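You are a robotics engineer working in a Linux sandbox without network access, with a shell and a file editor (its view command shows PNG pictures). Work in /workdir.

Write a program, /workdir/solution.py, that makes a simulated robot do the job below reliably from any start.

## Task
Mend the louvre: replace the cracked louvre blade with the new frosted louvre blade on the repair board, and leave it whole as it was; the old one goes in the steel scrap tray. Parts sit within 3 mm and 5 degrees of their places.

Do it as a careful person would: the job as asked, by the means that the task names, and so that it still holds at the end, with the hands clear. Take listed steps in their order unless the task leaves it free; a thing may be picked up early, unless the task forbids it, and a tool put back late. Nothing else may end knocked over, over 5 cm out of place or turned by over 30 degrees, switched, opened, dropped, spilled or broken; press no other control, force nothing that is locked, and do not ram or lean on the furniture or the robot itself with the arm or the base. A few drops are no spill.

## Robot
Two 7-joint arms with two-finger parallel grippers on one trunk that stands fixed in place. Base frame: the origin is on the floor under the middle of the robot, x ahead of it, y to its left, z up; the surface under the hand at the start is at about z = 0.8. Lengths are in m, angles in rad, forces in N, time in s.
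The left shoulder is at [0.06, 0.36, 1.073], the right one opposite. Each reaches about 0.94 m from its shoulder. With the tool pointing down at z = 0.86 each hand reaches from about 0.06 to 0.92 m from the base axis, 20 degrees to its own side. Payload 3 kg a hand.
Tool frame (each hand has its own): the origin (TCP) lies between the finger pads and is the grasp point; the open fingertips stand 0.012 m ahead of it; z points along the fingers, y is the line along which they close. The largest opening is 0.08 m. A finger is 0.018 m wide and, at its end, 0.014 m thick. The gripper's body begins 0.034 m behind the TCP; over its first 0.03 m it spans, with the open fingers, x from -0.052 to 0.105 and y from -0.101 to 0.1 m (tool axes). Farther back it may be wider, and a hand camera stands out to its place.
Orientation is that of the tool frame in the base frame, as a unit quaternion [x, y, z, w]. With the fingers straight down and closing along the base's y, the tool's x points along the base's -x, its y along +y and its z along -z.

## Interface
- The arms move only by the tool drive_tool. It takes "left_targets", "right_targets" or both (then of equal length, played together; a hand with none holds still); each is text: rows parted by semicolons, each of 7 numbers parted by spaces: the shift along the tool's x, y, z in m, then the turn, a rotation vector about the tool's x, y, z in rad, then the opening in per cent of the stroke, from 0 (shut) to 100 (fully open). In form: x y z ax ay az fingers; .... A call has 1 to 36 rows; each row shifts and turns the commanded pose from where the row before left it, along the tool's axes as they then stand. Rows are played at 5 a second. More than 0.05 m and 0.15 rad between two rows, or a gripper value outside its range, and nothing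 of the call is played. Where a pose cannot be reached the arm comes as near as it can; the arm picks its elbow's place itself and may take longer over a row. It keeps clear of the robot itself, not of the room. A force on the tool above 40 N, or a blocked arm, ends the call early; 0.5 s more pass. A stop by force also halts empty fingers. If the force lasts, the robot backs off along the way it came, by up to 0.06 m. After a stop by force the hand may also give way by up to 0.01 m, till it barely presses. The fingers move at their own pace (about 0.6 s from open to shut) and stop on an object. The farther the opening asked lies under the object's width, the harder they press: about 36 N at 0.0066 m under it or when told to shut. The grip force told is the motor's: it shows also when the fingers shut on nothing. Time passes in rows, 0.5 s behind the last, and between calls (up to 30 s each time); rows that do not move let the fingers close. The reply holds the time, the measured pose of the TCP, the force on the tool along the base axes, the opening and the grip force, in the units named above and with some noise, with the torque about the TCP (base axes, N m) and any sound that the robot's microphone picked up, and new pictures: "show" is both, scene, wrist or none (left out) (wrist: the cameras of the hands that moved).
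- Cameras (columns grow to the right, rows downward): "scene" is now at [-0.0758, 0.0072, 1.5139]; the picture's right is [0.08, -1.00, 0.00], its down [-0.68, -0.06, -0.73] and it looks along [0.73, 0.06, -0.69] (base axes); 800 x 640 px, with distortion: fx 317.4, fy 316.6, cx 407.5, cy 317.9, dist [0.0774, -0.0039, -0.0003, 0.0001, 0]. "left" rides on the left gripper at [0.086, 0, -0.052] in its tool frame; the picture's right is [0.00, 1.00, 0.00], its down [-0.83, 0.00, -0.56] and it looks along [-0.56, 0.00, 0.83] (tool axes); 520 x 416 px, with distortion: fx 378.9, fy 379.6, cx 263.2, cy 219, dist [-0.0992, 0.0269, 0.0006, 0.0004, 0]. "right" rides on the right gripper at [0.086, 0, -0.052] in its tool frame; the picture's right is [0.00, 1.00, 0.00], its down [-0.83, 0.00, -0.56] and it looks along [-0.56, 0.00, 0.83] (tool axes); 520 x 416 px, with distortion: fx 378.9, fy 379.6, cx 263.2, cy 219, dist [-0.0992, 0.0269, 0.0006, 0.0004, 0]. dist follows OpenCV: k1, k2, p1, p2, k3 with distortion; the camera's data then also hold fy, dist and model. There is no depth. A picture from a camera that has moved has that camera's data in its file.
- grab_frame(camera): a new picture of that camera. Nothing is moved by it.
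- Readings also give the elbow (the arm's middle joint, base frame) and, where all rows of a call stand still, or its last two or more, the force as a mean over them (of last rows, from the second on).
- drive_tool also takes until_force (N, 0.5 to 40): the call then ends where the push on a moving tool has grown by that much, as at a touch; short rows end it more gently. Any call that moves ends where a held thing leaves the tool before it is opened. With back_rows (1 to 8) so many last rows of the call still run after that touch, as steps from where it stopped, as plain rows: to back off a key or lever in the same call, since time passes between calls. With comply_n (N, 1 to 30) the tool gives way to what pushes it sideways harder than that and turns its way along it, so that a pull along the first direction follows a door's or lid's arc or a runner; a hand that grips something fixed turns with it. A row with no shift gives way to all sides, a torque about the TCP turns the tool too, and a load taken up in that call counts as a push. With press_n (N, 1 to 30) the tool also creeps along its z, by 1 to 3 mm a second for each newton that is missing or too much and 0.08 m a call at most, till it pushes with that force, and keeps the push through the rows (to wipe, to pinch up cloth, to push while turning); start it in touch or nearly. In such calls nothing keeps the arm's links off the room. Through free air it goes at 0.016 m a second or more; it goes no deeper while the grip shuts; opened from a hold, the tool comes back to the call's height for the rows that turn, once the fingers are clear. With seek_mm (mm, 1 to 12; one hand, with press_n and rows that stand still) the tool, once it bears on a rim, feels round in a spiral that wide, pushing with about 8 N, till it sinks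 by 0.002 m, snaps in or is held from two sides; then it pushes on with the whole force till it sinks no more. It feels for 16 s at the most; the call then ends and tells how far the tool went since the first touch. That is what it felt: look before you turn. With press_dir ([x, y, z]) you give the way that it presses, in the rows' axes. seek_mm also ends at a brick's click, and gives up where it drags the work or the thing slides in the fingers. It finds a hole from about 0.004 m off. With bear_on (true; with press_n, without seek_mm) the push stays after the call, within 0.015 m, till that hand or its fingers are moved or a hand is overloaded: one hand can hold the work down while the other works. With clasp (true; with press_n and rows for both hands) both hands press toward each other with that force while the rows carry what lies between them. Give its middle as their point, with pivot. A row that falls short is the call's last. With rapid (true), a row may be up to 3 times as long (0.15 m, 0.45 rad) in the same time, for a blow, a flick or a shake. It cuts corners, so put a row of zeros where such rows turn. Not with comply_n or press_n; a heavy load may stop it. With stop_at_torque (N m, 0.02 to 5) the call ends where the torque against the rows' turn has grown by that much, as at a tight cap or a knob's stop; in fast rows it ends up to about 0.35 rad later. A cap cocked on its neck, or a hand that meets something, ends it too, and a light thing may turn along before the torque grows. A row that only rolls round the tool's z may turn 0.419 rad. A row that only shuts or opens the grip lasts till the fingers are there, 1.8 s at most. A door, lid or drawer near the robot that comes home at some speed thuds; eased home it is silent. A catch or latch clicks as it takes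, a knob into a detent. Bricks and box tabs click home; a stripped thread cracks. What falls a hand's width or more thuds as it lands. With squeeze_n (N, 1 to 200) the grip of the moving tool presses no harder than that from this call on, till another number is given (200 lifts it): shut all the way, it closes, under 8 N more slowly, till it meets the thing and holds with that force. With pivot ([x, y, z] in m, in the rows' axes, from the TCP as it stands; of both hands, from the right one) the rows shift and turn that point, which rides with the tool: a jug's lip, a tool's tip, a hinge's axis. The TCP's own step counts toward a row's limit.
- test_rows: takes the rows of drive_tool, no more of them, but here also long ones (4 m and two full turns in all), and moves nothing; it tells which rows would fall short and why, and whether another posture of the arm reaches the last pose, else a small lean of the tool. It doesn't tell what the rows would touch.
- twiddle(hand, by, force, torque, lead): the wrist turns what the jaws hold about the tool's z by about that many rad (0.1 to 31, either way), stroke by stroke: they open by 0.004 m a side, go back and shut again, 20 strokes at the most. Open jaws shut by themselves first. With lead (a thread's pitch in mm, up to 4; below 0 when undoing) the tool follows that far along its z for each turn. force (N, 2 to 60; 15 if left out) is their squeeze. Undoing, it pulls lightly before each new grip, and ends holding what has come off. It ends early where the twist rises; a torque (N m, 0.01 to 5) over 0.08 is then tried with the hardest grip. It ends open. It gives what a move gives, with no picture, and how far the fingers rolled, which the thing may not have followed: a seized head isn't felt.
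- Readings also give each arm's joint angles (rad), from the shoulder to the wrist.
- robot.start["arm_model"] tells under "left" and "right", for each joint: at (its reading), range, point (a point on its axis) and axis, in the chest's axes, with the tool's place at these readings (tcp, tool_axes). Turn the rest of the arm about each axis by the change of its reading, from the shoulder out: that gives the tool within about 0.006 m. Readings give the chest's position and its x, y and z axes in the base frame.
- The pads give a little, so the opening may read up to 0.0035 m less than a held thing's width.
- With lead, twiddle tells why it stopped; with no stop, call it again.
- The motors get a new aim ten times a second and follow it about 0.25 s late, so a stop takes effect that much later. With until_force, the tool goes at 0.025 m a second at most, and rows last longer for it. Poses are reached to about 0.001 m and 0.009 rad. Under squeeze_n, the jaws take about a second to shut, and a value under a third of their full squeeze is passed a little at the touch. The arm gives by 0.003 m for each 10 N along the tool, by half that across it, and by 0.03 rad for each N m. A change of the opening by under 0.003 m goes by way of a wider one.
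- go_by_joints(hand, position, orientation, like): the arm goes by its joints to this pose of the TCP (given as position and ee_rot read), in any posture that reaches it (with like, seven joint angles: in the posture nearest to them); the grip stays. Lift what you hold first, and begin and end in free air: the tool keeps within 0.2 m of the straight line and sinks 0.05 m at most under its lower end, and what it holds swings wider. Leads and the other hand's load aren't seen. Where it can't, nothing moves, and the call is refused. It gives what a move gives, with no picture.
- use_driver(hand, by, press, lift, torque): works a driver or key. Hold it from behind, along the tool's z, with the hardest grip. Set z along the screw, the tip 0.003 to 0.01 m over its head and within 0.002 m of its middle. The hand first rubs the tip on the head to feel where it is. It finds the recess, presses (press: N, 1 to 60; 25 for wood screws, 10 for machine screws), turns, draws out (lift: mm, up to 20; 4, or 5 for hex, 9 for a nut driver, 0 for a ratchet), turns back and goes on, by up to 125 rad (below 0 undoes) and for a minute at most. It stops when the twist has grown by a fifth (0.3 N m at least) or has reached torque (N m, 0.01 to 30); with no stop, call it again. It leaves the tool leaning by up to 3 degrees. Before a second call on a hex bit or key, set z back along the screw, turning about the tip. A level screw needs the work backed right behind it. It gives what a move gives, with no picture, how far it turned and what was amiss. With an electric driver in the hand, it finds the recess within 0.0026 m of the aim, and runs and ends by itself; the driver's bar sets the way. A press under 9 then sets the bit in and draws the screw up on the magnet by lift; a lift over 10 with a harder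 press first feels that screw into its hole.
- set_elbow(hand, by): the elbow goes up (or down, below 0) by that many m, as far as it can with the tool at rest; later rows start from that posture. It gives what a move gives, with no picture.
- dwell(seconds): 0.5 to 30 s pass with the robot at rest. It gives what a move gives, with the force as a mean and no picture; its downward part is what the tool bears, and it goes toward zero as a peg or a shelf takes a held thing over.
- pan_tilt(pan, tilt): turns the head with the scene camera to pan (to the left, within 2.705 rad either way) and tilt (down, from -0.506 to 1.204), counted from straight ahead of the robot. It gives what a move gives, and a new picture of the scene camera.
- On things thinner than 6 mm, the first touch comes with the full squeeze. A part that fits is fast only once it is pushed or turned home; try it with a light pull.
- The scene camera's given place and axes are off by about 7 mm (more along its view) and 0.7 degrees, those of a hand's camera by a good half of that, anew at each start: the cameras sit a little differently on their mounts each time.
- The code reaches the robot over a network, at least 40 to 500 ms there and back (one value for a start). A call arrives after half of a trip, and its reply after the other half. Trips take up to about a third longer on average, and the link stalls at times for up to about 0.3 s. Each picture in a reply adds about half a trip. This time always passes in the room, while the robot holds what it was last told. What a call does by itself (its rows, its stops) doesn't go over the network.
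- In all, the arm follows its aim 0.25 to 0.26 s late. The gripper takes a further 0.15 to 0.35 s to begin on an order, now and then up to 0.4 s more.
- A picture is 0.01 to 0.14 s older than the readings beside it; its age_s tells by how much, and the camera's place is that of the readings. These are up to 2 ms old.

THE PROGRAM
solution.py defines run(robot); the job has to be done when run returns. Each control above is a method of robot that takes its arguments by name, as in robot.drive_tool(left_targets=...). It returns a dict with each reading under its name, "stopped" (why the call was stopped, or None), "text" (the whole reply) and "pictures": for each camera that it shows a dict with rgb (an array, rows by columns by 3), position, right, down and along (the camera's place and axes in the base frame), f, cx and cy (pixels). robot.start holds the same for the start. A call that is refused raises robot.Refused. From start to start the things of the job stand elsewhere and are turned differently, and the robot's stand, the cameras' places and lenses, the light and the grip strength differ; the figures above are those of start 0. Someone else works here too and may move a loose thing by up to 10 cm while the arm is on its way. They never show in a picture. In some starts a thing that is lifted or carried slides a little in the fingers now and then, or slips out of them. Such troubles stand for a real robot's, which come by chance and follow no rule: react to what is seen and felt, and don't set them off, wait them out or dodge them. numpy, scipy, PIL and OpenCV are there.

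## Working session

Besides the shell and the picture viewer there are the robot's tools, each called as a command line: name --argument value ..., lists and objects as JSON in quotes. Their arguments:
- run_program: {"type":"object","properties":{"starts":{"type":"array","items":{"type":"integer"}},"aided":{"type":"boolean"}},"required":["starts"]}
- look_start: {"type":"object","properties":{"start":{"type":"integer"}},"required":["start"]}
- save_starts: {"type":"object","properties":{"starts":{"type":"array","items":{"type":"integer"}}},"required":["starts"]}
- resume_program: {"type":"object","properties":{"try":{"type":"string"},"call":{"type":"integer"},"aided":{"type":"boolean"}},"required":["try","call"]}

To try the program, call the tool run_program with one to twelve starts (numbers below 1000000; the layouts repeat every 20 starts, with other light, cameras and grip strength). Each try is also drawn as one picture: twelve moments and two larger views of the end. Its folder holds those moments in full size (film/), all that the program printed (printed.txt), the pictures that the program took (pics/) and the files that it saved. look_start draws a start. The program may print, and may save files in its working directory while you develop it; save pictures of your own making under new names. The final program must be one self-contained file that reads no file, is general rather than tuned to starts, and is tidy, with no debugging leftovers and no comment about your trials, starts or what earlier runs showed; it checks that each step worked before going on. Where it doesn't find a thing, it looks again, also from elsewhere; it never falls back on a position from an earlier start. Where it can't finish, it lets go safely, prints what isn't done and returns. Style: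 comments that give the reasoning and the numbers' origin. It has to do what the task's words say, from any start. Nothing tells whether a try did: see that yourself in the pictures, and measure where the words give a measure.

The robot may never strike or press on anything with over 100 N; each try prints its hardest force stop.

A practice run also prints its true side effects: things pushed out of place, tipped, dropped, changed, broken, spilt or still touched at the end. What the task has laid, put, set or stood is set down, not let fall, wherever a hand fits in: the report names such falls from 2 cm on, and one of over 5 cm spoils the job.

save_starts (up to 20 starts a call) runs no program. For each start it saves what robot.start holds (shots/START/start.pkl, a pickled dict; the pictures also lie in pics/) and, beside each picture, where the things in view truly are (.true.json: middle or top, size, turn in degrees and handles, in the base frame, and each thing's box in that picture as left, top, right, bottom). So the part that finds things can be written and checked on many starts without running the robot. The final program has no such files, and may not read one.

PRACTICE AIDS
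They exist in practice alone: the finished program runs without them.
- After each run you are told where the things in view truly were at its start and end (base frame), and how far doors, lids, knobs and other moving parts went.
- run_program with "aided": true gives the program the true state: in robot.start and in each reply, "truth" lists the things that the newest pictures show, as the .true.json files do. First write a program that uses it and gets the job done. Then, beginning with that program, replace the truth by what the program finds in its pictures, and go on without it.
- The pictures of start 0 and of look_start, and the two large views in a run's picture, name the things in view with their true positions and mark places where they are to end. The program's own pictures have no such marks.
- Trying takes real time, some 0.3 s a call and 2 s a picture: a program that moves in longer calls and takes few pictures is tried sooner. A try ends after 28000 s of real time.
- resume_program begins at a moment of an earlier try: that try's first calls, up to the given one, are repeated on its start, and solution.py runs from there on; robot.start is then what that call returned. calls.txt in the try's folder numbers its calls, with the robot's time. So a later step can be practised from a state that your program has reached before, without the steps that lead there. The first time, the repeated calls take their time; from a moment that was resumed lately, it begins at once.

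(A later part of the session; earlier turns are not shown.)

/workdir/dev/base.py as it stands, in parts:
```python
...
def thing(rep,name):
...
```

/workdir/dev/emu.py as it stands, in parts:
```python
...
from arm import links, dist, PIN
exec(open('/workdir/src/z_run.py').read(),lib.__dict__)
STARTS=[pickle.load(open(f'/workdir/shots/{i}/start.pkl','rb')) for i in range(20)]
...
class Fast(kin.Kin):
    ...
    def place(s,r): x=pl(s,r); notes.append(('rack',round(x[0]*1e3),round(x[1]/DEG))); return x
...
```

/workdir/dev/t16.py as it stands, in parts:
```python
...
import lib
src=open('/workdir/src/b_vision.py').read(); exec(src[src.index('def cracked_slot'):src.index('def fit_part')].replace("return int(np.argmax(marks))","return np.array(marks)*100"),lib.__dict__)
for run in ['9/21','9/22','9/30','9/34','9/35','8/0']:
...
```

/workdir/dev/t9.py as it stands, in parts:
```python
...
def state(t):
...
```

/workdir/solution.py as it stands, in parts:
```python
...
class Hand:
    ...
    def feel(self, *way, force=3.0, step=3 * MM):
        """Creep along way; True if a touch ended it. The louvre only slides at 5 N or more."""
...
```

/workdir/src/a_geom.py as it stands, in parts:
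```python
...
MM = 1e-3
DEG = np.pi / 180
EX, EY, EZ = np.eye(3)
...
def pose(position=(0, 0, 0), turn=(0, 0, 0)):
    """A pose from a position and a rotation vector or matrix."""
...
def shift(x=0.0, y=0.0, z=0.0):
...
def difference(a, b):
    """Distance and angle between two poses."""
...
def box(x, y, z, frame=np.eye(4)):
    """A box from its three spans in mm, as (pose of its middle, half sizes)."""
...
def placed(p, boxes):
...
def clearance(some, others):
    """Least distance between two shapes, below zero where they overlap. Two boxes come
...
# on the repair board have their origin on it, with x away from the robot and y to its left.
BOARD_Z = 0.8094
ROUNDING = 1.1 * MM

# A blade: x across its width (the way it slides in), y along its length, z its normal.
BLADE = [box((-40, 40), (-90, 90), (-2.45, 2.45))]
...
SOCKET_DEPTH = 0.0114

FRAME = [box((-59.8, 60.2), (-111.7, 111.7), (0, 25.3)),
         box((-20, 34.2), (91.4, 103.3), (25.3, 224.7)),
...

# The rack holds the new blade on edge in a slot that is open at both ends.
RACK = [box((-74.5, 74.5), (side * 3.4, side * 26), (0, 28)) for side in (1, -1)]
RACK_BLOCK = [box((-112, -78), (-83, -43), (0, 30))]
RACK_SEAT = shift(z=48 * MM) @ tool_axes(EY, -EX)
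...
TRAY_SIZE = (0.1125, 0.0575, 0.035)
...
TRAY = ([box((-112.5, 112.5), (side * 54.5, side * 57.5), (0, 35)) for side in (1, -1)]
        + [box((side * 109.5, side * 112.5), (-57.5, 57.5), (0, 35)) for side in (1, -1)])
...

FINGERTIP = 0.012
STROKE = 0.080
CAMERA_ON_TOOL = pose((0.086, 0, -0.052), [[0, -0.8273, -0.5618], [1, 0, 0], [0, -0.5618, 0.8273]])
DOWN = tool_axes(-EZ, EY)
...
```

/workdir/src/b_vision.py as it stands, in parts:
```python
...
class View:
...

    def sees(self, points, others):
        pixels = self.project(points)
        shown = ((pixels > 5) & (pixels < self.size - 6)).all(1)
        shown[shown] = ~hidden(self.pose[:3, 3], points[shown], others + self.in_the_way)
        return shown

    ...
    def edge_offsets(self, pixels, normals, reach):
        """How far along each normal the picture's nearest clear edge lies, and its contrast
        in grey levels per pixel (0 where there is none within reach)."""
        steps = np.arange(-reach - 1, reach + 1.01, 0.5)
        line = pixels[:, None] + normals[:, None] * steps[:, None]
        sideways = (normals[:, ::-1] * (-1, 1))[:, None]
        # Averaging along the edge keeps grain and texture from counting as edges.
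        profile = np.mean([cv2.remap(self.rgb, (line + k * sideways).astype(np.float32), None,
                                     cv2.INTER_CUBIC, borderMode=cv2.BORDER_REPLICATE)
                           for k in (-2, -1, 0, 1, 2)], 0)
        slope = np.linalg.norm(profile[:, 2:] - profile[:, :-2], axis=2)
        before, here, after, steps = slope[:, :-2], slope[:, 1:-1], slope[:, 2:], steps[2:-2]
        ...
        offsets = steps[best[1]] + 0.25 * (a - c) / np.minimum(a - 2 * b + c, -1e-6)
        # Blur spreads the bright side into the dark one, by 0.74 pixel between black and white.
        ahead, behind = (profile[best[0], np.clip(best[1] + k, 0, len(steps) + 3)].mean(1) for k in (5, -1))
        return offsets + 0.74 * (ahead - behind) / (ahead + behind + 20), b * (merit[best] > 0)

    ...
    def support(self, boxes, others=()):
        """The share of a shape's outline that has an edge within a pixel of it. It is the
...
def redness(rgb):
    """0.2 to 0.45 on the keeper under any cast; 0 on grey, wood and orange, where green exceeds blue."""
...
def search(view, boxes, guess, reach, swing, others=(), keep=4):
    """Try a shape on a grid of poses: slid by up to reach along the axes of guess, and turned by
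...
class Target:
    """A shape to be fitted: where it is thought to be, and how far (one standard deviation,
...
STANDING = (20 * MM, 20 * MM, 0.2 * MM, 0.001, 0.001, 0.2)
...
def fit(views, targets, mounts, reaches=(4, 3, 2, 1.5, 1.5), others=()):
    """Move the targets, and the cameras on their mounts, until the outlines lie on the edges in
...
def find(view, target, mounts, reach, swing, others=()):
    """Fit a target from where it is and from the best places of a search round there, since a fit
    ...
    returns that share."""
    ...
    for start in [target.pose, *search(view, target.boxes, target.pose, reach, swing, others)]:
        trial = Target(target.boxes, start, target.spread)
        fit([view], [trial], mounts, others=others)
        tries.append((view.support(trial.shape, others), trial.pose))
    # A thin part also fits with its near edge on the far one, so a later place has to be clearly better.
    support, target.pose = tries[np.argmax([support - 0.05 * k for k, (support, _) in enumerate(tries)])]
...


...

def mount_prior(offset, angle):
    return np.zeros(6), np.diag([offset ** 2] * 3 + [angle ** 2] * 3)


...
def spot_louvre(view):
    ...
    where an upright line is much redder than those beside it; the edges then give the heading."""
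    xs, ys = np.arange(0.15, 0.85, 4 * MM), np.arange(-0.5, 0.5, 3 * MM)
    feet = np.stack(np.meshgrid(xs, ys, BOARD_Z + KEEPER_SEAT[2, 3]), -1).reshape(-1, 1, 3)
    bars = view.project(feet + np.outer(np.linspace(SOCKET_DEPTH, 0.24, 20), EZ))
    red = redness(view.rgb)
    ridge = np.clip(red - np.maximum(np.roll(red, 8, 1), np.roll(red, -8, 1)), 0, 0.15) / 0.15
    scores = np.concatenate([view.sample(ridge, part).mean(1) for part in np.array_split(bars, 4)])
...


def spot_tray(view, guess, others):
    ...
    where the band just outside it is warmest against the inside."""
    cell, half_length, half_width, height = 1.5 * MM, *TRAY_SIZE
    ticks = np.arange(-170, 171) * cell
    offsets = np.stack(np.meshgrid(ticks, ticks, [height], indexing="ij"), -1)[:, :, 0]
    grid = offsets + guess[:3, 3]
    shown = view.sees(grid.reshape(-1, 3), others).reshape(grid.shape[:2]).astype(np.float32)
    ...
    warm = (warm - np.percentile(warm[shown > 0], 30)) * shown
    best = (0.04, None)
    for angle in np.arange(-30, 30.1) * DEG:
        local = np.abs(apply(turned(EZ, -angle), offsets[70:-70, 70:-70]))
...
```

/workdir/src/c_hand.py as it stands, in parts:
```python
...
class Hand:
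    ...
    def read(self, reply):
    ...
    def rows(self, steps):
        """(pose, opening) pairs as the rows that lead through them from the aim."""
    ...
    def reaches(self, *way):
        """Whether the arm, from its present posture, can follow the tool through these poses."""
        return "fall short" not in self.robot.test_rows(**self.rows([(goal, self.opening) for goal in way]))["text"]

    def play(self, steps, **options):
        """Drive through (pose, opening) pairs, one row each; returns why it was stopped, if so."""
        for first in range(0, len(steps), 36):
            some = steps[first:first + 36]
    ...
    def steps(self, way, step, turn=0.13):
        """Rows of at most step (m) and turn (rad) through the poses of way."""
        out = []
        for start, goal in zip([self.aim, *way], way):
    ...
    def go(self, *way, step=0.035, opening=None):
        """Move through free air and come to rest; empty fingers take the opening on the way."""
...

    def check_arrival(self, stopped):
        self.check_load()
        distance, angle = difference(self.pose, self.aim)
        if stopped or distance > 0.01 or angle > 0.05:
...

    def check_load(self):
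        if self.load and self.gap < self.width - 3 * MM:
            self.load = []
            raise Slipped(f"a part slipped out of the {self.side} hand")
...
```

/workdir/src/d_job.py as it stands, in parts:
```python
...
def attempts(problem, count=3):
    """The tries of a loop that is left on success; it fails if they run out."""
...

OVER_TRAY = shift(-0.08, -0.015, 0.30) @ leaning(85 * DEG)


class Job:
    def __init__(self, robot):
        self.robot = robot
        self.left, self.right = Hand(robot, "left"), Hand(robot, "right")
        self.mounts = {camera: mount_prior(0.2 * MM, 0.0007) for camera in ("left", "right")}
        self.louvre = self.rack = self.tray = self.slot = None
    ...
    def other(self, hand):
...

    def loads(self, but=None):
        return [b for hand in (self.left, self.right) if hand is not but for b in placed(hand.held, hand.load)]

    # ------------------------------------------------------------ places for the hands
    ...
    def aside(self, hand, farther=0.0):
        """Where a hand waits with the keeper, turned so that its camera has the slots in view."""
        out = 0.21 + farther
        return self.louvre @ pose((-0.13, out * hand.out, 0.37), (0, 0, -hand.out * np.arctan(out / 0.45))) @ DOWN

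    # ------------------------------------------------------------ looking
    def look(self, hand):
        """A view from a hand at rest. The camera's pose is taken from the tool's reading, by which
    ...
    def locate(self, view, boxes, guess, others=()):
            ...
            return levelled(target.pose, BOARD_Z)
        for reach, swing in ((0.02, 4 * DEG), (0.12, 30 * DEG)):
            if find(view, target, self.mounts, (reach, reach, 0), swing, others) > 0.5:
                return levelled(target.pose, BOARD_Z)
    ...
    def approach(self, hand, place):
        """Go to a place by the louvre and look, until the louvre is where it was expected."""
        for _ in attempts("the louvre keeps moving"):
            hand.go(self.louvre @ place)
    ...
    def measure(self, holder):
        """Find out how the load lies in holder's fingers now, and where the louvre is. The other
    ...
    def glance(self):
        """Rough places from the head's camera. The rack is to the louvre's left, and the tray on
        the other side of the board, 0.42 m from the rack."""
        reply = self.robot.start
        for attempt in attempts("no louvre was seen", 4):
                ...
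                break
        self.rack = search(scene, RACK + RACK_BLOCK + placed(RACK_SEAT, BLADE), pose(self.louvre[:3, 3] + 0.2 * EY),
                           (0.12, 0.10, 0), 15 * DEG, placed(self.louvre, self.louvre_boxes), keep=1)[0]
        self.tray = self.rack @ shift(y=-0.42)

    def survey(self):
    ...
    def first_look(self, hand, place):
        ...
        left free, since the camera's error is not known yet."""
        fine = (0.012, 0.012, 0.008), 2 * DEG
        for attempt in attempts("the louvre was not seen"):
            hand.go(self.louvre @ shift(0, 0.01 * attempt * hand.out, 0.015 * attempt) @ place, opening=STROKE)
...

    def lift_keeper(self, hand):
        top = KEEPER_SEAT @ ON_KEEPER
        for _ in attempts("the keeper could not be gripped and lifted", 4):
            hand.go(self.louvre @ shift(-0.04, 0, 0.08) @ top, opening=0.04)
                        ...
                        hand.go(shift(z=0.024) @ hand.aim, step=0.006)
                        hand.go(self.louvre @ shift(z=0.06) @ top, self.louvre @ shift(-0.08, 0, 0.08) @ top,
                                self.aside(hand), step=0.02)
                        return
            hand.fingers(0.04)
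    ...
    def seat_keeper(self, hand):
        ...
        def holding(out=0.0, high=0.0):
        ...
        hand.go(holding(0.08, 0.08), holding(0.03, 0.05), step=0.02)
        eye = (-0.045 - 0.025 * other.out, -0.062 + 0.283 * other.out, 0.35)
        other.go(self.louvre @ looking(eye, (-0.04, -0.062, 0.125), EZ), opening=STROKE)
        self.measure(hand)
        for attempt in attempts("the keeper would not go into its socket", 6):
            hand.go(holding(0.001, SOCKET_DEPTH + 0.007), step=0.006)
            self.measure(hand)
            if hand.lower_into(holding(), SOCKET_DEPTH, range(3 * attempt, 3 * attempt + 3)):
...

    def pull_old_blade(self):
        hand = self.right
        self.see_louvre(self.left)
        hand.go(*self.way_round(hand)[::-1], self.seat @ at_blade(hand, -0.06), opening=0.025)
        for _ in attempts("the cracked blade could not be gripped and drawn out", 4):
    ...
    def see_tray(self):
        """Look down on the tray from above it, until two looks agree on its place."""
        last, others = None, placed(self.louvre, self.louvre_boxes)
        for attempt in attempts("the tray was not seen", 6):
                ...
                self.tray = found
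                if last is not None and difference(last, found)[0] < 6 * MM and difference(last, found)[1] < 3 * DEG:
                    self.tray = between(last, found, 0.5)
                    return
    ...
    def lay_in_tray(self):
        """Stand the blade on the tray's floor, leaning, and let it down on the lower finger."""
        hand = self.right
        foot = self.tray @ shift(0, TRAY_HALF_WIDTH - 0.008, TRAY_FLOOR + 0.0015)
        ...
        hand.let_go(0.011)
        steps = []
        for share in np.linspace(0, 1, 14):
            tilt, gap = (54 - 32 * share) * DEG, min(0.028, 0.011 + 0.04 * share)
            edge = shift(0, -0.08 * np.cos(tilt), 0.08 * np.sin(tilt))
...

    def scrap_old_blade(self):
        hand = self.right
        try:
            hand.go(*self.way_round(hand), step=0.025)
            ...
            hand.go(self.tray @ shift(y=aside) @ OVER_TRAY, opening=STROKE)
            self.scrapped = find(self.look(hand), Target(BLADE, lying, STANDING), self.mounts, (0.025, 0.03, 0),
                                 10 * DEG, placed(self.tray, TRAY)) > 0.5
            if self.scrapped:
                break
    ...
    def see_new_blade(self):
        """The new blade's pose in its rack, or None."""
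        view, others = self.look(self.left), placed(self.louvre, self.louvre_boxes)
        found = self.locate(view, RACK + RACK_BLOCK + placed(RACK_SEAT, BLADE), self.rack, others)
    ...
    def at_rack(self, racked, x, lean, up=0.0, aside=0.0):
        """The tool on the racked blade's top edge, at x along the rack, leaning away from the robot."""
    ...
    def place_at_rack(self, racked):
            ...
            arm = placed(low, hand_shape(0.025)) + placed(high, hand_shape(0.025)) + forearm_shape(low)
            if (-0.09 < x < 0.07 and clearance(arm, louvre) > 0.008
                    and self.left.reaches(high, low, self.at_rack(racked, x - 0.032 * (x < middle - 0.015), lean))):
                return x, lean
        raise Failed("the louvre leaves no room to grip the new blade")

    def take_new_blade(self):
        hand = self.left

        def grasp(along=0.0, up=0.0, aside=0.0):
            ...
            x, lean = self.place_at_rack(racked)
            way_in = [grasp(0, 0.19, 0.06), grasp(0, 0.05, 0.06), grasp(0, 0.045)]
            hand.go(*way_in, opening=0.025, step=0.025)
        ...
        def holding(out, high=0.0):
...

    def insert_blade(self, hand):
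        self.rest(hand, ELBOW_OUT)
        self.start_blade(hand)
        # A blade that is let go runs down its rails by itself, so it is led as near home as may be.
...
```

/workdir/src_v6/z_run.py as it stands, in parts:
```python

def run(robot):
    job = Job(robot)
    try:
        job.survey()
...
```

```bash
cd /workdir && cp -r src src_v7 && cp solution.py /tmp/before.py && python3 - <<'EOF'
def edit(p, pairs):
    s=open(p).read()
    for a,b in pairs:
        assert s.count(a)==1,(p,a,s.count(a))
        s=s.replace(a,b)
    open(p,'w').write(s)

edit('src/a_geom.py',[
('''BOARD_Z = 0.8094
ROUNDING = 1.1 * MM
''','''BOARD_Z = 0.8094
ROUNDING = 1.1 * MM  # the radius of all their edges
'''),
('''FRAME = [box((-59.8''','''# The frame: base plate, two jambs, head and the keeper's socket.
FRAME = [box((-59.8'''),
('''# The rack holds the new blade on edge in a slot that is open at both ends.
''','''# The rack holds the new blade on edge in a slot that is open at both ends. The wooden block
# beside it is only used to tell the rack's ends apart.
'''),
('''FINGERTIP = 0.012
''','''# The gripper, from the robot's data.
FINGERTIP = 0.012
'''),
])

edit('src/b_vision.py',[
('''    def sees(self, points, others):
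''','''    def sees(self, points, others):
        """Which points are inside the picture, with none of these boxes or the hands before them."""
'''),
('''        # Blur spreads the bright side into the dark one, by 0.74 pixel between black and white.
        ahead, behind = (profile[best[0], np.clip(best[1] + k, 0, len(steps) + 3)].mean(1) for k in (5, -1))
''','''        # Blur spreads the bright side into the dark one, by 0.74 pixel between black and white.
        ahead, behind = (profile[best[0], np.clip(best[1] + k, 0, len(steps) + 3)].mean(1) for k in (5, -1))
'''),
('''        trial = Target(target.boxes, start, target.spread)
        fit([view], [trial], mounts, others=others)
        tries.append((view.support(trial.shape, others), trial.pose))
''','''        copy = Target(target.boxes, start, target.spread)
        fit([view], [copy], mounts, others=others)
        tries.append((view.support(copy.shape, others), copy.pose))
'''),
('''def mount_prior(offset, angle):
''','''def mount_prior(offset, angle):
    """A camera that sits as given, within this offset and angle, as (mean, covariance)."""
'''),
('''    xs, ys = np.arange(0.15, 0.85, 4 * MM), np.arange(-0.5, 0.5, 3 * MM)
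''','''    xs, ys = np.arange(0.15, 0.85, 4 * MM), np.arange(-0.5, 0.5, 3 * MM)  # all that both hands can reach
'''),
('''    red = redness(view.rgb)
''','''    # The bar is under 8 pixels wide here, so that far to either side lies the background.
    red = redness(view.rgb)
'''),
('''    cell, half_length, half_width, height = 1.5 * MM, *TRAY_SIZE
    ticks = np.arange(-170, 171) * cell
''','''    cell, half_length, half_width, height = 1.5 * MM, *TRAY_SIZE
    # 100 cells are 0.15 m: the most that the tray may be from guess, with 0.1 m for its being moved.
    ticks = np.arange(-170, 171) * cell
'''),
('''    best = (0.04, None)
''','''    best = (0.04, None)  # less than a sixth of the step from steel to wood is no rim
'''),
])

edit('src/c_hand.py',[
('''        return "fall short" not in self.robot.test_rows(**self.rows([(goal, self.opening) for goal in way]))["text"]
''','''        rows = self.rows([(goal, self.opening) for goal in way])
        return "fall short" not in self.robot.test_rows(**rows)["text"]
'''),
('''        """Drive through (pose, opening) pairs, one row each; returns why it was stopped, if so."""
''','''        """Drive through (pose, opening) pairs, one row each and 36 a call; returns why it stopped, if so."""
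'''),
('''        """Rows of at most step (m) and turn (rad) through the poses of way."""
''','''        """Rows of at most step and turn (the robot takes 0.05 m and 0.15 rad) through the poses of way."""
'''),
('''    def check_arrival(self, stopped):
''','''    def check_arrival(self, stopped):
        """A hand that ends several times farther off than the arm's own error was blocked or out of reach."""
'''),
('''    def check_load(self):
''','''    def check_load(self):
        """The pads give by less than 3 mm on these parts, so a narrower gap means that the load is gone."""
'''),
])

edit('src/d_job.py',[
('''OVER_TRAY = shift(''','''# From here the camera has the whole tray in view, and sees a held blade only edge-on.
OVER_TRAY = shift('''),
('''class Job:
    def __init__(self, robot):
''','''class Job:
    """The steps of the repair, and what is known of the things' places and state."""

    def __init__(self, robot):
'''),
('''        self.mounts = {camera: mount_prior(''','''        # The cameras are taken to sit as given until the survey has measured them.
        self.mounts = {camera: mount_prior('''),
('''    def loads(self, but=None):
''','''    def loads(self, but=None):
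        """The shapes that the hands hold, in the base frame."""
'''),
('''        return self.louvre @ pose((-0.13, out * hand.out, 0.37), (0, 0, -hand.out * np.arctan(out / 0.45))) @ DOWN
''','''        turn = (0, 0, -hand.out * np.arctan(out / 0.45))
        return self.louvre @ pose((-0.13, out * hand.out, 0.37), turn) @ DOWN
'''),
('''        for reach, swing in ((0.02, 4 * DEG), (0.12, 30 * DEG)):
''','''        # The wide search covers the 0.1 m by which someone may have moved the thing.
        for reach, swing in ((0.02, 4 * DEG), (0.12, 30 * DEG)):
'''),
('''        """Go to a place by the louvre and look, until the louvre is where it was expected."""
''','''        """Go to a place by the louvre and look, until the louvre is within 12 mm of where it was
        expected: near enough for the open fingers to go on from there."""
'''),
('''        self.rack = search(scene, RACK + RACK_BLOCK + placed(RACK_SEAT, BLADE), pose(self.louvre[:3, 3] + 0.2 * EY),
                           (0.12, 0.10, 0), 15 * DEG, placed(self.louvre, self.louvre_boxes), keep=1)[0]
''','''        self.rack = search(scene, RACK + RACK_BLOCK + placed(RACK_SEAT, BLADE),
                           pose(self.louvre[:3, 3] + 0.2 * EY), (0.12, 0.10, 0), 15 * DEG,
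                           placed(self.louvre, self.louvre_boxes), keep=1)[0]
'''),
('''        """Rough places from the head's camera. The rack is to the louvre's left, and the tray on
        the other side of the board, 0.42 m from the rack."""
''','''        """Rough places from the head's camera, which only tell the hands where to look. The rack is
        along the board's left edge and the tray along its right one, the board's 0.42 m apart."""
'''),
('''        fine = (0.012, 0.012, 0.008), 2 * DEG
''','''        fine = (0.012, 0.012, 0.008), 2 * DEG  # what the head's camera and the hand's are off together
'''),
('''    def lift_keeper(self, hand):
''','''    def lift_keeper(self, hand):
        """Feel down over the keeper's top, grip it, draw it straight up and carry it aside."""
'''),
('''                        hand.go(self.louvre @ shift(z=0.06) @ top, self.louvre @ shift(-0.08, 0, 0.08) @ top,
                                self.aside(hand), step=0.02)
''','''                        hand.go(self.louvre @ shift(z=0.06) @ top, self.louvre @ shift(-0.08, 0, 0.08) @ top,
                                self.aside(hand), step=0.02)
'''),
('''        eye = (-0.045 - 0.025 * other.out''','''        # From 0.28 m to the side the whole bar is in view, and the two arms stay about 4 cm apart.
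        eye = (-0.045 - 0.025 * other.out'''),
('''            hand.go(holding(0.001, SOCKET_DEPTH + 0.007), step=0.006)
''','''            # Measured again with the foot 7 mm over the mouth, most of the cameras' errors cancel.
            hand.go(holding(0.001, SOCKET_DEPTH + 0.007), step=0.006)
'''),
('''    def pull_old_blade(self):
''','''    def pull_old_blade(self):
        """Pinch the cracked blade's edge, come in line while drawing it forward, then grip it hard
        and draw it 95 mm in all, which takes it 35 mm past the ends of its rails."""
'''),
('''                if last is not None and difference(last, found)[0] < 6 * MM and difference(last, found)[1] < 3 * DEG:
''','''                if last is not None and np.less(difference(last, found), (6 * MM, 3 * DEG)).all():
'''),
('''        """Look down on the tray from above it, until two looks agree on its place."""
''','''        """Look down on the tray until two looks agree, to within the room that a blade has in it."""
'''),
('''        """Stand the blade on the tray's floor, leaning, and let it down on the lower finger."""
''','''        """Stand the blade on the tray's floor by the left wall, and let it down on the lower finger.
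        It can't be laid flat in the grip: at 57 degrees the gripper's body is 3 cm off the board."""
'''),
('''        steps = []
        for share in np.linspace(0, 1, 14):
''','''        # The opening fingers follow the upper edge down to 22 degrees, with the lower one near the
        # floor. When that is drawn away, the blade's middle has only 15 mm left to sink.
        steps = []
        for share in np.linspace(0, 1, 14):
'''),
('''    def scrap_old_blade(self):
''','''    def scrap_old_blade(self):
        """Carry the cracked blade to the tray, and look whether it lies flat in there."""
'''),
('''            self.scrapped = find(self.look(hand), Target(BLADE, lying, STANDING), self.mounts, (0.025, 0.03, 0),
                                 10 * DEG, placed(self.tray, TRAY)) > 0.5
''','''            self.scrapped = find(self.look(hand), Target(BLADE, lying, STANDING), self.mounts,
                                 (0.025, 0.03, 0), 10 * DEG, placed(self.tray, TRAY)) > 0.5
'''),
('''        """The new blade's pose in its rack, or None."""
''','''        """The new blade's pose in the rack's frame, or None. It may stand anywhere along the slot."""
'''),
('''            if (-0.09 < x < 0.07 and clearance(arm, louvre) > 0.008
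                    and self.left.reaches(high, low, self.at_rack(racked, x - 0.032 * (x < middle - 0.015), lean))):
''','''            drawn = self.at_rack(racked, x - 0.032 * (x < middle - 0.015), lean)
            if -0.09 < x < 0.07 and clearance(arm, louvre) > 0.008 and self.left.reaches(high, low, drawn):
'''),
('''    def take_new_blade(self):
''','''    def take_new_blade(self):
        """Find the new blade, grip its top edge near the middle and lift it out of the rack."""
'''),
('''            way_in = [grasp(0, 0.19, 0.06)''','''            # The hand comes down 60 mm to the left, so that it passes the louvre's head with room to spare.
            way_in = [grasp(0, 0.19, 0.06)'''),
('''        self.measure(hand)
        for _ in attempts("the blade would not go into its slot", 8):
''','''        self.measure(hand)
        # The blade's leading edge meets the lower rails 60 mm out from its seat, the upper ones 52 mm out.
        for _ in attempts("the blade would not go into its slot", 8):
'''),
('''    def insert_blade(self, hand):
''','''    def insert_blade(self, hand):
        """Put the blade into the empty slot, and push it with shut fingers if it is not seen at home."""
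'''),
])
edit('src/z_run.py',[('''def run(robot):
''','''def run(robot):
    """Do the repair; if a step fails, put down what is held and say what is left undone."""
''')])
EOF
dev/build.sh final && python3 - <<'EOF'
import ast,difflib
def code(p):
    t=ast.parse(open(p).read())
    for n in ast.walk(t):
        if isinstance(n,(ast.FunctionDef,ast.ClassDef,ast.Module)) and ast.get_docstring(n): n.body=n.body[1:]
    return ast.unparse(t).split('\n')
for l in difflib.unified_diff(code('/tmp/before.py'),code('/workdir/solution.py'),n=0,lineterm=''):
    if l[0] in '+-': print(l[:200])
for i,l in enumerate(open('/workdir/solution.py')):
    if len(l)>111: print(i+1,len(l)-1,l.rstrip())
EOF
```

```text
1330 solution.py
--- 
+++ 
-        trial = Target(target.boxes, start, target.spread)
-        fit([view], [trial], mounts, others=others)
-        tries.append((view.support(trial.shape, others), trial.pose))
+        copy = Target(target.boxes, start, target.spread)
+        fit([view], [copy], mounts, others=others)
+        tries.append((view.support(copy.shape, others), copy.pose))
-        return 'fall short' not in self.robot.test_rows(**self.rows([(goal, self.opening) for goal in way]))['text']
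+        rows = self.rows([(goal, self.opening) for goal in way])
+        return 'fall short' not in self.robot.test_rows(**rows)['text']
-        return self.louvre @ pose((-0.13, out * hand.out, 0.37), (0, 0, -hand.out * np.arctan(out / 0.45))) @ DOWN
+        turn = (0, 0, -hand.out * np.arctan(out / 0.45))
+        return self.louvre @ pose((-0.13, out * hand.out, 0.37), turn) @ DOWN
-                if last is not None and difference(last, found)[0] < 6 * MM and (difference(last, found)[1] < 3 * DEG):
+                if last is not None and np.less(difference(last, found), (6 * MM, 3 * DEG)).all():
-            if -0.09 < x < 0.07 and clearance(arm, louvre) > 0.008 and self.left.reaches(high, low, self.at_rack(racked, x - 0.032 * (x < middle - 0.015), lean)):
+            drawn = self.at_rack(racked, x - 0.032 * (x < middle - 0.015), lean)
+            if -0.09 < x < 0.07 and clearance(arm, louvre) > 0.008 and self.left.reaches(high, low, drawn):
810 111         return [b for hand in (self.left, self.right) if hand is not but for b in placed(hand.held, hand.load)]
969 111             hand.go(self.louvre @ shift(0, 0.01 * attempt * hand.out, 0.015 * attempt) @ place, opening=STROKE)
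1081 111             self.right.go(self.tray @ shift(0, -0.012 * (attempt % 3), 0.02 * attempt) @ OVER_TRAY, step=0.025)
1249 111                 hand.feel(holding(0.056, 1.5 * MM), holding(0.053, 0.6 * MM), holding(last, 0.6 * MM), force=4)
1328 112                        (job.mended, "the new blade in the louvre"), (job.keeper_in, "the keeper in its place")):
```

```bash
cd /workdir && python3 - <<'EOF'
def edit(p, pairs):
    s=open(p).read()
    for a,b in pairs:
        assert s.count(a)==1,(p,a,s.count(a))
        s=s.replace(a,b)
    open(p,'w').write(s)
edit('src/a_geom.py',[('''The wooden block
# beside it is only used to tell the rack's ends apart.''','''The wooden block
# beside it is fixed to the same board, and helps to place the rack along its length.''')])
edit('src/d_job.py',[
("the tray along its right one, the board's 0.42 m apart.","the tray along its right one, 0.42 m from it."),
('''        return [b for hand in (self.left, self.right) if hand is not but for b in placed(hand.held, hand.load)]
''','''        return [b for hand in (self.left, self.right) if hand is not but
                for b in placed(hand.held, hand.load)]
'''),
('''            hand.go(self.louvre @ shift(0, 0.01 * attempt * hand.out, 0.015 * attempt) @ place, opening=STROKE)
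''','''            elsewhere = shift(0, 0.01 * attempt * hand.out, 0.015 * attempt)
            hand.go(self.louvre @ elsewhere @ place, opening=STROKE)
'''),
('''            self.right.go(self.tray @ shift(0, -0.012 * (attempt % 3), 0.02 * attempt) @ OVER_TRAY, step=0.025)
''','''            elsewhere = shift(0, -0.012 * (attempt % 3), 0.02 * attempt)
            self.right.go(self.tray @ elsewhere @ OVER_TRAY, step=0.025)
'''),
('''                hand.feel(holding(0.056, 1.5 * MM), holding(0.053, 0.6 * MM), holding(last, 0.6 * MM), force=4)
''','''                hand.feel(holding(0.056, 1.5 * MM), holding(0.053, 0.6 * MM), holding(last, 0.6 * MM),
                          force=4)
'''),
])
edit('src/z_run.py',[('''                       (job.mended, "the new blade in the louvre"), (job.keeper_in, "the keeper in its place")):
''','''                       (job.mended, "the new blade in the louvre"),
                       (job.keeper_in, "the keeper in its place")):
''')])
EOF
dev/build.sh final; cp solution.py /tmp/final1.py
```

```text
1335 solution.py
```

run_program --starts '[220,226,227,228,230,232,234,235,237,239]'

```text
start 220: the program ran to its end; ended at 313 s after 176 calls; force stops 0; side effects: none; picture: runs/029_start220/film.png
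truly, at the start (base frame, m): louvre frame middle [0.575, 0.14, 0.933], turned -97.0 degrees; frosted louvre blade middle [0.575, 0.14, 0.874], turned -97.0 degrees; frosted louvre blade middle [0.541, 0.33, 0.857], turned -1.0 degrees; frosted louvre blade middle [0.575, 0.14, 0.986], turned -97.0 degrees; red keeper bar middle [0.546, 0.081, 0.956], turned -97.0 degrees; cracked louvre blade middle [0.575, 0.14, 0.93], turned -97.0 degrees; steel scrap tray top [0.533, -0.09, 0.813], turned -91.0 degrees; top square of the stack middle [0.775, 0.365, 0.973], turned -89.0 degrees; stacked glass square middle [0.777, 0.365, 0.968], turned -90.0 degrees; stacked glass square middle [0.774, 0.367, 0.963], turned -90.0 degrees; stacked glass square middle [0.774, 0.366, 0.958], turned -90.0 degrees; stacked glass square middle [0.774, 0.364, 0.953], turned -89.0 degrees; stacked glass square middle [0.774, 0.365, 0.948], turned -89.0 degrees; stacked glass square middle [0.774, 0.365, 0.943], turned -89.0 degrees; stacked glass square middle [0.772, 0.365, 0.938], turned -89.0 degrees; stacked glass square middle [0.773, 0.365, 0.933], turned -89.0 degrees
truly, at the end (base frame, m): louvre frame middle [0.575, 0.14, 0.933], turned -97.0 degrees; frosted louvre blade middle [0.575, 0.14, 0.874], turned -97.0 degrees; frosted louvre blade middle [0.575, 0.141, 0.93], turned -97.0 degrees; frosted louvre blade middle [0.575, 0.14, 0.986], turned -97.0 degrees; red keeper bar middle [0.545, 0.081, 0.956], turned -98.0 degrees; cracked louvre blade middle [0.529, -0.073, 0.815], turned 179.0 degrees; steel scrap tray top [0.533, -0.087, 0.813], turned -91.0 degrees; first square of the single glass strip middle [0.402, -0.297, 0.802], turned -91.0 degrees; second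 square of the single glass strip middle [0.511, -0.299, 0.802], turned -91.0 degrees; steel scrap tray middle [0.533, -0.087, 0.826], turned -91.0 degrees; single glass square middle [0.408, -0.467, 0.802], turned -83.0 degrees

start 226: the program ran to its end; ended at 312 s after 180 calls; force stops 0; side effects: none; picture: runs/029_start226/film.png
truly, at the start (base frame, m): louvre frame middle [0.515, -0.056, 0.933], turned -111.0 degrees; frosted louvre blade middle [0.515, -0.056, 0.874], turned -111.0 degrees; frosted louvre blade middle [0.504, 0.148, 0.857], turned 1.0 degrees; frosted louvre blade middle [0.515, -0.056, 0.986], turned -111.0 degrees; red keeper bar middle [0.473, -0.107, 0.956], turned -111.0 degrees; cracked louvre blade middle [0.515, -0.056, 0.93], turned -111.0 degrees; steel scrap tray top [0.508, -0.272, 0.813], turned -89.0 degrees; top square of the stack middle [0.725, 0.216, 0.973], turned -89.0 degrees; stacked glass square middle [0.727, 0.215, 0.968], turned -90.0 degrees; stacked glass square middle [0.724, 0.217, 0.963], turned -90.0 degrees; stacked glass square middle [0.724, 0.216, 0.958], turned -90.0 degrees; stacked glass square middle [0.724, 0.214, 0.953], turned -89.0 degrees; stacked glass square middle [0.724, 0.215, 0.948], turned -89.0 degrees; stacked glass square middle [0.724, 0.216, 0.943], turned -89.0 degrees; stacked glass square middle [0.722, 0.215, 0.938], turned -89.0 degrees; stacked glass square middle [0.723, 0.216, 0.933], turned -89.0 degrees
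truly, at the end (base frame, m): louvre frame middle [0.515, -0.056, 0.933], turned -111.0 degrees; frosted louvre blade middle [0.515, -0.056, 0.874], turned -111.0 degrees; frosted louvre blade middle [0.515, -0.056, 0.93], turned -111.0 degrees; frosted louvre blade middle [0.515, -0.056, 0.986], turned -111.0 degrees; red keeper bar middle [0.472, -0.107, 0.956], turned -111.0 degrees; cracked louvre blade middle [0.505, -0.256, 0.815], turned -180.0 degrees; steel scrap tray top [0.508, -0.27, 0.813], turned -90.0 degrees; first square of the single glass strip middle [0.352, -0.447, 0.802], turned -91.0 degrees; second square of the single glass strip middle [0.461, -0.449, 0.802], turned -91.0 degrees; top square of the stack middle [0.725, 0.216, 0.973], turned -89.0 degrees; stacked glass square middle [0.727, 0.215, 0.968], turned -90.0 degrees; stacked glass square middle [0.724, 0.217, 0.963], turned -90.0 degrees; stacked glass square middle [0.724, 0.216, 0.958], turned -90.0 degrees; stacked glass square middle [0.724, 0.214, 0.953], turned -89.0 degrees; stacked glass square middle [0.724, 0.215, 0.948], turned -89.0 degrees; single glass square middle [0.358, -0.617, 0.802], turned -83.0 degrees

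start 227: the program ran to its end; ended at 329 s after 190 calls; force stops 0; side effects: none; picture: runs/029_start227/film.png
truly, at the start (base frame, m): louvre frame middle [0.515, 0.058, 0.933], turned -100.0 degrees; frosted louvre blade middle [0.515, 0.058, 0.874], turned -100.0 degrees; frosted louvre blade middle [0.553, 0.245, 0.857], turned -1.0 degrees; frosted louvre blade middle [0.515, 0.058, 0.986], turned -100.0 degrees; red keeper bar middle [0.482, 0.001, 0.956], turned -100.0 degrees; cracked louvre blade middle [0.515, 0.058, 0.93], turned -100.0 degrees; steel scrap tray top [0.546, -0.175, 0.813], turned -91.0 degrees; steel scrap tray middle [0.546, -0.175, 0.826], turned -91.0 degrees; top square of the stack middle [0.775, 0.316, 0.973], turned -89.0 degrees; stacked glass square middle [0.777, 0.315, 0.968], turned -90.0 degrees; stacked glass square middle [0.774, 0.317, 0.963], turned -90.0 degrees; stacked glass square middle [0.774, 0.316, 0.958], turned -90.0 degrees; stacked glass square middle [0.774, 0.314, 0.953], turned -89.0 degrees; stacked glass square middle [0.774, 0.315, 0.948], turned -89.0 degrees; stacked glass square middle [0.774, 0.316, 0.943], turned -89.0 degrees; stacked glass square middle [0.772, 0.315, 0.938], turned -89.0 degrees
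truly, at the end (base frame, m): louvre frame middle [0.515, 0.058, 0.933], turned -100.0 degrees; frosted louvre blade middle [0.515, 0.058, 0.874], turned -100.0 degrees; frosted louvre blade middle [0.515, 0.058, 0.93], turned -100.0 degrees; frosted louvre blade middle [0.515, 0.058, 0.986], turned -100.0 degrees; red keeper bar middle [0.482, 0.0, 0.956], turned -100.0 degrees; cracked louvre blade middle [0.542, -0.159, 0.815], turned 179.0 degrees; steel scrap tray top [0.546, -0.173, 0.813], turned -91.0 degrees; first square of the single glass strip middle [0.402, -0.347, 0.802], turned -91.0 degrees; second square of the single glass strip middle [0.511, -0.349, 0.802], turned -91.0 degrees; single glass square middle [0.408, -0.517, 0.802], turned -83.0 degrees; steel scrap tray middle [0.546, -0.173, 0.826], turned -91.0 degrees

start 228: the program ran to its end; ended at 316 s after 184 calls; force stops 0; side effects: none; picture: runs/029_start228/film.png
truly, at the start (base frame, m): louvre frame middle [0.535, -0.001, 0.933], turned -85.0 degrees; frosted louvre blade middle [0.535, -0.001, 0.874], turned -85.0 degrees; frosted louvre blade middle [0.536, 0.195, 0.857], turned -4.0 degrees; frosted louvre blade middle [0.535, -0.001, 0.986], turned -85.0 degrees; red keeper bar middle [0.519, -0.065, 0.956], turned -85.0 degrees; cracked louvre blade middle [0.535, -0.001, 0.93], turned -85.0 degrees; steel scrap tray top [0.505, -0.224, 0.813], turned -94.0 degrees; steel scrap tray middle [0.505, -0.224, 0.826], turned -94.0 degrees; second square of the single glass strip middle [0.511, -0.399, 0.802], turned -91.0 degrees; third square of the single glass strip middle [0.62, -0.401, 0.802], turned -91.0 degrees; top square of the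 stack middle [0.775, 0.266, 0.973], turned -89.0 degrees; stacked glass square middle [0.777, 0.265, 0.968], turned -90.0 degrees; stacked glass square middle [0.774, 0.267, 0.963], turned -90.0 degrees; stacked glass square middle [0.774, 0.266, 0.958], turned -90.0 degrees; stacked glass square middle [0.774, 0.264, 0.953], turned -89.0 degrees; stacked glass square middle [0.774, 0.265, 0.948], turned -89.0 degrees
truly, at the end (base frame, m): louvre frame middle [0.535, -0.001, 0.933], turned -85.0 degrees; frosted louvre blade middle [0.535, -0.001, 0.874], turned -85.0 degrees; frosted louvre blade middle [0.535, -0.001, 0.93], turned -85.0 degrees; frosted louvre blade middle [0.535, -0.001, 0.986], turned -85.0 degrees; red keeper bar middle [0.519, -0.065, 0.956], turned -85.0 degrees; cracked louvre blade middle [0.503, -0.209, 0.815], turned 176.0 degrees; steel scrap tray top [0.505, -0.223, 0.813], turned -94.0 degrees; first square of the single glass strip middle [0.402, -0.397, 0.802], turned -91.0 degrees; second square of the single glass strip middle [0.511, -0.399, 0.802], turned -91.0 degrees; single glass square middle [0.408, -0.567, 0.802], turned -83.0 degrees; steel scrap tray middle [0.505, -0.223, 0.826], turned -94.0 degrees

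start 230: the program ran to its end; ended at 360 s after 188 calls; force stops 0; side effects: none; picture: runs/029_start230/film.png
truly, at the start (base frame, m): louvre frame middle [0.339, -0.006, 0.933], turned -99.0 degrees; frosted louvre blade middle [0.339, -0.006, 0.874], turned -99.0 degrees; frosted louvre blade middle [0.359, 0.177, 0.857], turned 2.0 degrees; frosted louvre blade middle [0.339, -0.006, 0.986], turned -99.0 degrees; red keeper bar middle [0.308, -0.064, 0.956], turned -99.0 degrees; cracked louvre blade middle [0.339, -0.006, 0.93], turned -99.0 degrees; steel scrap tray top [0.376, -0.243, 0.813], turned -88.0 degrees; top square of the stack middle [0.625, 0.215, 0.973], turned -89.0 degrees; stacked glass square middle [0.627, 0.215, 0.968], turned -90.0 degrees; stacked glass square middle [0.624, 0.217, 0.963], turned -90.0 degrees; stacked glass square middle [0.624, 0.216, 0.958], turned -90.0 degrees; stacked glass square middle [0.624, 0.214, 0.953], turned -89.0 degrees; stacked glass square middle [0.624, 0.215, 0.948], turned -89.0 degrees; stacked glass square middle [0.624, 0.215, 0.943], turned -89.0 degrees; stacked glass square middle [0.622, 0.215, 0.938], turned -89.0 degrees; stacked glass square middle [0.623, 0.215, 0.933], turned -89.0 degrees
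truly, at the end (base frame, m): louvre frame middle [0.339, -0.006, 0.933], turned -99.0 degrees; frosted louvre blade middle [0.339, -0.006, 0.874], turned -99.0 degrees; frosted louvre blade middle [0.339, -0.006, 0.93], turned -99.0 degrees; frosted louvre blade middle [0.339, -0.006, 0.986], turned -99.0 degrees; red keeper bar middle [0.308, -0.064, 0.956], turned -99.0 degrees; cracked louvre blade middle [0.372, -0.229, 0.815], turned -178.0 degrees; steel scrap tray top [0.376, -0.242, 0.813], turned -88.0 degrees; top square of the stack middle [0.625, 0.215, 0.973], turned -89.0 degrees; stacked glass square middle [0.627, 0.215, 0.968], turned -90.0 degrees; stacked glass square middle [0.624, 0.217, 0.963], turned -90.0 degrees; stacked glass square middle [0.624, 0.216, 0.958], turned -90.0 degrees; stacked glass square middle [0.624, 0.214, 0.953], turned -89.0 degrees; stacked glass square middle [0.624, 0.215, 0.948], turned -89.0 degrees; stacked glass square middle [0.624, 0.215, 0.943], turned -89.0 degrees; stacked glass square middle [0.622, 0.215, 0.938], turned -89.0 degrees; stacked glass square middle [0.623, 0.215, 0.933], turned -89.0 degrees

start 232: the program ran to its end; ended at 336 s after 184 calls; force stops 0; side effects: none; picture: runs/029_start232/film.png
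truly, at the start (base frame, m): louvre frame middle [0.5, 0.039, 0.933], turned -103.0 degrees; frosted louvre blade middle [0.5, 0.039, 0.874], turned -103.0 degrees; frosted louvre blade middle [0.502, 0.207, 0.857], turned 0.0 degrees; frosted louvre blade middle [0.5, 0.039, 0.986], turned -103.0 degrees; red keeper bar middle [0.466, -0.017, 0.956], turned -103.0 degrees; cracked louvre blade middle [0.5, 0.039, 0.93], turned -103.0 degrees; steel scrap tray top [0.503, -0.213, 0.813], turned -90.0 degrees; top square of the stack middle [0.725, 0.266, 0.973], turned -89.0 degrees; stacked glass square middle [0.727, 0.265, 0.968], turned -90.0 degrees; stacked glass square middle [0.724, 0.267, 0.963], turned -90.0 degrees; stacked glass square middle [0.724, 0.266, 0.958], turned -90.0 degrees; stacked glass square middle [0.724, 0.264, 0.953], turned -89.0 degrees; stacked glass square middle [0.724, 0.265, 0.948], turned -89.0 degrees; stacked glass square middle [0.724, 0.266, 0.943], turned -89.0 degrees; stacked glass square middle [0.722, 0.265, 0.938], turned -89.0 degrees; stacked glass square middle [0.723, 0.266, 0.933], turned -89.0 degrees
truly, at the end (base frame, m): louvre frame middle [0.5, 0.039, 0.933], turned -103.0 degrees; frosted louvre blade middle [0.5, 0.039, 0.874], turned -103.0 degrees; frosted louvre blade middle [0.5, 0.039, 0.93], turned -103.0 degrees; frosted louvre blade middle [0.5, 0.039, 0.986], turned -103.0 degrees; red keeper bar middle [0.465, -0.018, 0.956], turned -103.0 degrees; cracked louvre blade middle [0.501, -0.198, 0.815], turned 180.0 degrees; steel scrap tray top [0.503, -0.212, 0.813], turned -90.0 degrees; first square of the single glass strip middle [0.352, -0.397, 0.802], turned -91.0 degrees; second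 square of the single glass strip middle [0.461, -0.399, 0.802], turned -91.0 degrees; steel scrap tray middle [0.503, -0.212, 0.826], turned -90.0 degrees; top square of the stack middle [0.725, 0.266, 0.973], turned -89.0 degrees; third square of the single glass strip middle [0.57, -0.401, 0.802], turned -91.0 degrees; stacked glass square middle [0.724, 0.267, 0.963], turned -90.0 degrees; stacked glass square middle [0.727, 0.265, 0.968], turned -90.0 degrees; stacked glass square middle [0.724, 0.266, 0.958], turned -90.0 degrees; stacked glass square middle [0.724, 0.264, 0.953], turned -89.0 degrees

start 234: the program ran to its end; ended at 328 s after 176 calls; force stops 0; side effects: none; picture: runs/029_start234/film.png
truly, at the start (base frame, m): louvre frame middle [0.49, 0.032, 0.933], turned -65.0 degrees; frosted louvre blade middle [0.49, 0.032, 0.874], turned -65.0 degrees; frosted louvre blade middle [0.483, 0.223, 0.857], turned 2.0 degrees; frosted louvre blade middle [0.49, 0.032, 0.986], turned -65.0 degrees; red keeper bar middle [0.496, -0.034, 0.956], turned -65.0 degrees; cracked louvre blade middle [0.49, 0.032, 0.93], turned -65.0 degrees; steel scrap tray top [0.495, -0.197, 0.813], turned -88.0 degrees; top square of the stack middle [0.725, 0.265, 0.973], turned -89.0 degrees; stacked glass square middle [0.727, 0.265, 0.968], turned -90.0 degrees; stacked glass square middle [0.724, 0.267, 0.963], turned -90.0 degrees; stacked glass square middle [0.724, 0.266, 0.958], turned -90.0 degrees; stacked glass square middle [0.724, 0.264, 0.953], turned -89.0 degrees; stacked glass square middle [0.724, 0.265, 0.948], turned -89.0 degrees; stacked glass square middle [0.724, 0.265, 0.943], turned -89.0 degrees; stacked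 glass square middle [0.722, 0.265, 0.938], turned -89.0 degrees; stacked glass square middle [0.723, 0.265, 0.933], turned -89.0 degrees
truly, at the end (base frame, m): louvre frame middle [0.49, 0.032, 0.933], turned -65.0 degrees; frosted louvre blade middle [0.49, 0.032, 0.874], turned -65.0 degrees; frosted louvre blade middle [0.49, 0.032, 0.93], turned -65.0 degrees; frosted louvre blade middle [0.49, 0.032, 0.986], turned -65.0 degrees; red keeper bar middle [0.497, -0.034, 0.955], turned -66.0 degrees; cracked louvre blade middle [0.494, -0.181, 0.815], turned -178.0 degrees; steel scrap tray top [0.496, -0.195, 0.813], turned -88.0 degrees; first square of the single glass strip middle [0.352, -0.397, 0.802], turned -91.0 degrees; second square of the single glass strip middle [0.461, -0.399, 0.802], turned -91.0 degrees; top square of the stack middle [0.725, 0.265, 0.973], turned -89.0 degrees; steel scrap tray middle [0.496, -0.195, 0.826], turned -88.0 degrees; stacked glass square middle [0.727, 0.265, 0.968], turned -90.0 degrees; stacked glass square middle [0.724, 0.267, 0.963], turned -90.0 degrees; third square of the single glass strip middle [0.57, -0.401, 0.802], turned -91.0 degrees; stacked glass square middle [0.724, 0.266, 0.958], turned -90.0 degrees; stacked glass square middle [0.724, 0.264, 0.953], turned -89.0 degrees

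start 235: the program ran to its end; ended at 380 s after 176 calls; force stops 0; side effects: none; picture: runs/029_start235/film.png
truly, at the start (base frame, m): louvre frame middle [0.35, 0.097, 0.933], turned -78.0 degrees; frosted louvre blade middle [0.35, 0.097, 0.874], turned -78.0 degrees; frosted louvre blade middle [0.377, 0.29, 0.857], turned -2.0 degrees; frosted louvre blade middle [0.35, 0.097, 0.986], turned -78.0 degrees; red keeper bar middle [0.342, 0.032, 0.956], turned -78.0 degrees; cracked louvre blade middle [0.35, 0.097, 0.93], turned -78.0 degrees; steel scrap tray top [0.361, -0.129, 0.813], turned -92.0 degrees; top square of the stack middle [0.625, 0.365, 0.973], turned -89.0 degrees; stacked glass square middle [0.627, 0.365, 0.968], turned -90.0 degrees; stacked glass square middle [0.624, 0.367, 0.963], turned -90.0 degrees; stacked glass square middle [0.624, 0.366, 0.958], turned -90.0 degrees; stacked glass square middle [0.624, 0.364, 0.953], turned -89.0 degrees; stacked glass square middle [0.624, 0.365, 0.948], turned -89.0 degrees; stacked glass square middle [0.624, 0.365, 0.943], turned -89.0 degrees; stacked glass square middle [0.622, 0.365, 0.938], turned -89.0 degrees; stacked glass square middle [0.623, 0.365, 0.933], turned -89.0 degrees
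truly, at the end (base frame, m): louvre frame middle [0.35, 0.097, 0.933], turned -78.0 degrees; frosted louvre blade middle [0.351, 0.097, 0.874], turned -78.0 degrees; frosted louvre blade middle [0.35, 0.098, 0.93], turned -78.0 degrees; frosted louvre blade middle [0.351, 0.097, 0.986], turned -78.0 degrees; red keeper bar middle [0.341, 0.033, 0.956], turned -79.0 degrees; cracked louvre blade middle [0.357, -0.114, 0.815], turned 178.0 degrees; steel scrap tray top [0.361, -0.128, 0.813], turned -92.0 degrees; top square of the stack middle [0.625, 0.365, 0.973], turned -89.0 degrees; stacked glass square middle [0.627, 0.365, 0.968], turned -90.0 degrees; stacked glass square middle [0.624, 0.367, 0.963], turned -90.0 degrees; stacked glass square middle [0.624, 0.366, 0.958], turned -90.0 degrees; stacked glass square middle [0.624, 0.364, 0.953], turned -89.0 degrees; stacked glass square middle [0.624, 0.365, 0.948], turned -89.0 degrees; stacked glass square middle [0.624, 0.365, 0.943], turned -89.0 degrees; stacked glass square middle [0.622, 0.365, 0.938], turned -89.0 degrees; stacked glass square middle [0.623, 0.365, 0.933], turned -89.0 degrees

start 237: the program ran to its end; ended at 325 s after 188 calls; force stops 0; side effects: none; picture: runs/029_start237/film.png
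truly, at the start (base frame, m): louvre frame middle [0.568, 0.192, 0.933], turned -107.0 degrees; frosted louvre blade middle [0.568, 0.192, 0.874], turned -107.0 degrees; frosted louvre blade middle [0.601, 0.354, 0.857], turned -3.0 degrees; frosted louvre blade middle [0.568, 0.192, 0.986], turned -107.0 degrees; red keeper bar middle [0.53, 0.138, 0.956], turned -107.0 degrees; cracked louvre blade middle [0.568, 0.192, 0.93], turned -107.0 degrees; steel scrap tray top [0.581, -0.066, 0.813], turned -93.0 degrees; steel scrap tray middle [0.581, -0.066, 0.826], turned -93.0 degrees
truly, at the end (base frame, m): louvre frame middle [0.568, 0.192, 0.933], turned -107.0 degrees; frosted louvre blade middle [0.568, 0.192, 0.874], turned -107.0 degrees; frosted louvre blade middle [0.568, 0.19, 0.93], turned -107.0 degrees; frosted louvre blade middle [0.568, 0.192, 0.986], turned -107.0 degrees; red keeper bar middle [0.529, 0.138, 0.956], turned -107.0 degrees; cracked louvre blade middle [0.58, -0.051, 0.815], turned 177.0 degrees; steel scrap tray top [0.581, -0.065, 0.813], turned -93.0 degrees; first square of the single glass strip middle [0.452, -0.297, 0.802], turned -91.0 degrees; second square of the single glass strip middle [0.561, -0.299, 0.802], turned -91.0 degrees; steel scrap tray middle [0.581, -0.065, 0.826], turned -93.0 degrees

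start 239: the program ran to its end; ended at 336 s after 184 calls; force stops 0; side effects: none; picture: runs/029_start239/film.png
truly, at the start (base frame, m): louvre frame middle [0.559, 0.05, 0.933], turned -84.0 degrees; frosted louvre blade middle [0.559, 0.05, 0.874], turned -84.0 degrees; frosted louvre blade middle [0.549, 0.232, 0.857], turned 0.0 degrees; frosted louvre blade middle [0.559, 0.05, 0.986], turned -84.0 degrees; red keeper bar middle [0.543, -0.014, 0.956], turned -84.0 degrees; cracked louvre blade middle [0.559, 0.05, 0.93], turned -84.0 degrees; steel scrap tray top [0.549, -0.188, 0.813], turned -90.0 degrees; top square of the stack middle [0.825, 0.315, 0.973], turned -89.0 degrees; stacked glass square middle [0.827, 0.315, 0.968], turned -90.0 degrees; stacked glass square middle [0.824, 0.317, 0.963], turned -90.0 degrees; stacked glass square middle [0.824, 0.316, 0.958], turned -90.0 degrees; stacked glass square middle [0.824, 0.314, 0.953], turned -89.0 degrees; stacked glass square middle [0.824, 0.315, 0.948], turned -89.0 degrees; stacked glass square middle [0.824, 0.315, 0.943], turned -89.0 degrees; stacked glass square middle [0.822, 0.315, 0.938], turned -89.0 degrees; steel scrap tray middle [0.549, -0.188, 0.826], turned -90.0 degrees
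truly, at the end (base frame, m): louvre frame middle [0.559, 0.05, 0.933], turned -84.0 degrees; frosted louvre blade middle [0.559, 0.05, 0.874], turned -84.0 degrees; frosted louvre blade middle [0.559, 0.05, 0.93], turned -84.0 degrees; frosted louvre blade middle [0.559, 0.05, 0.986], turned -84.0 degrees; red keeper bar middle [0.544, -0.014, 0.956], turned -84.0 degrees; cracked louvre blade middle [0.547, -0.173, 0.815], turned 180.0 degrees; steel scrap tray top [0.549, -0.187, 0.813], turned -90.0 degrees; first square of the single glass strip middle [0.452, -0.347, 0.802], turned -91.0 degrees; second square of the single glass strip middle [0.561, -0.349, 0.802], turned -91.0 degrees; single glass square middle [0.458, -0.517, 0.802], turned -83.0 degrees; steel scrap tray middle [0.549, -0.187, 0.826], turned -90.0 degrees
```

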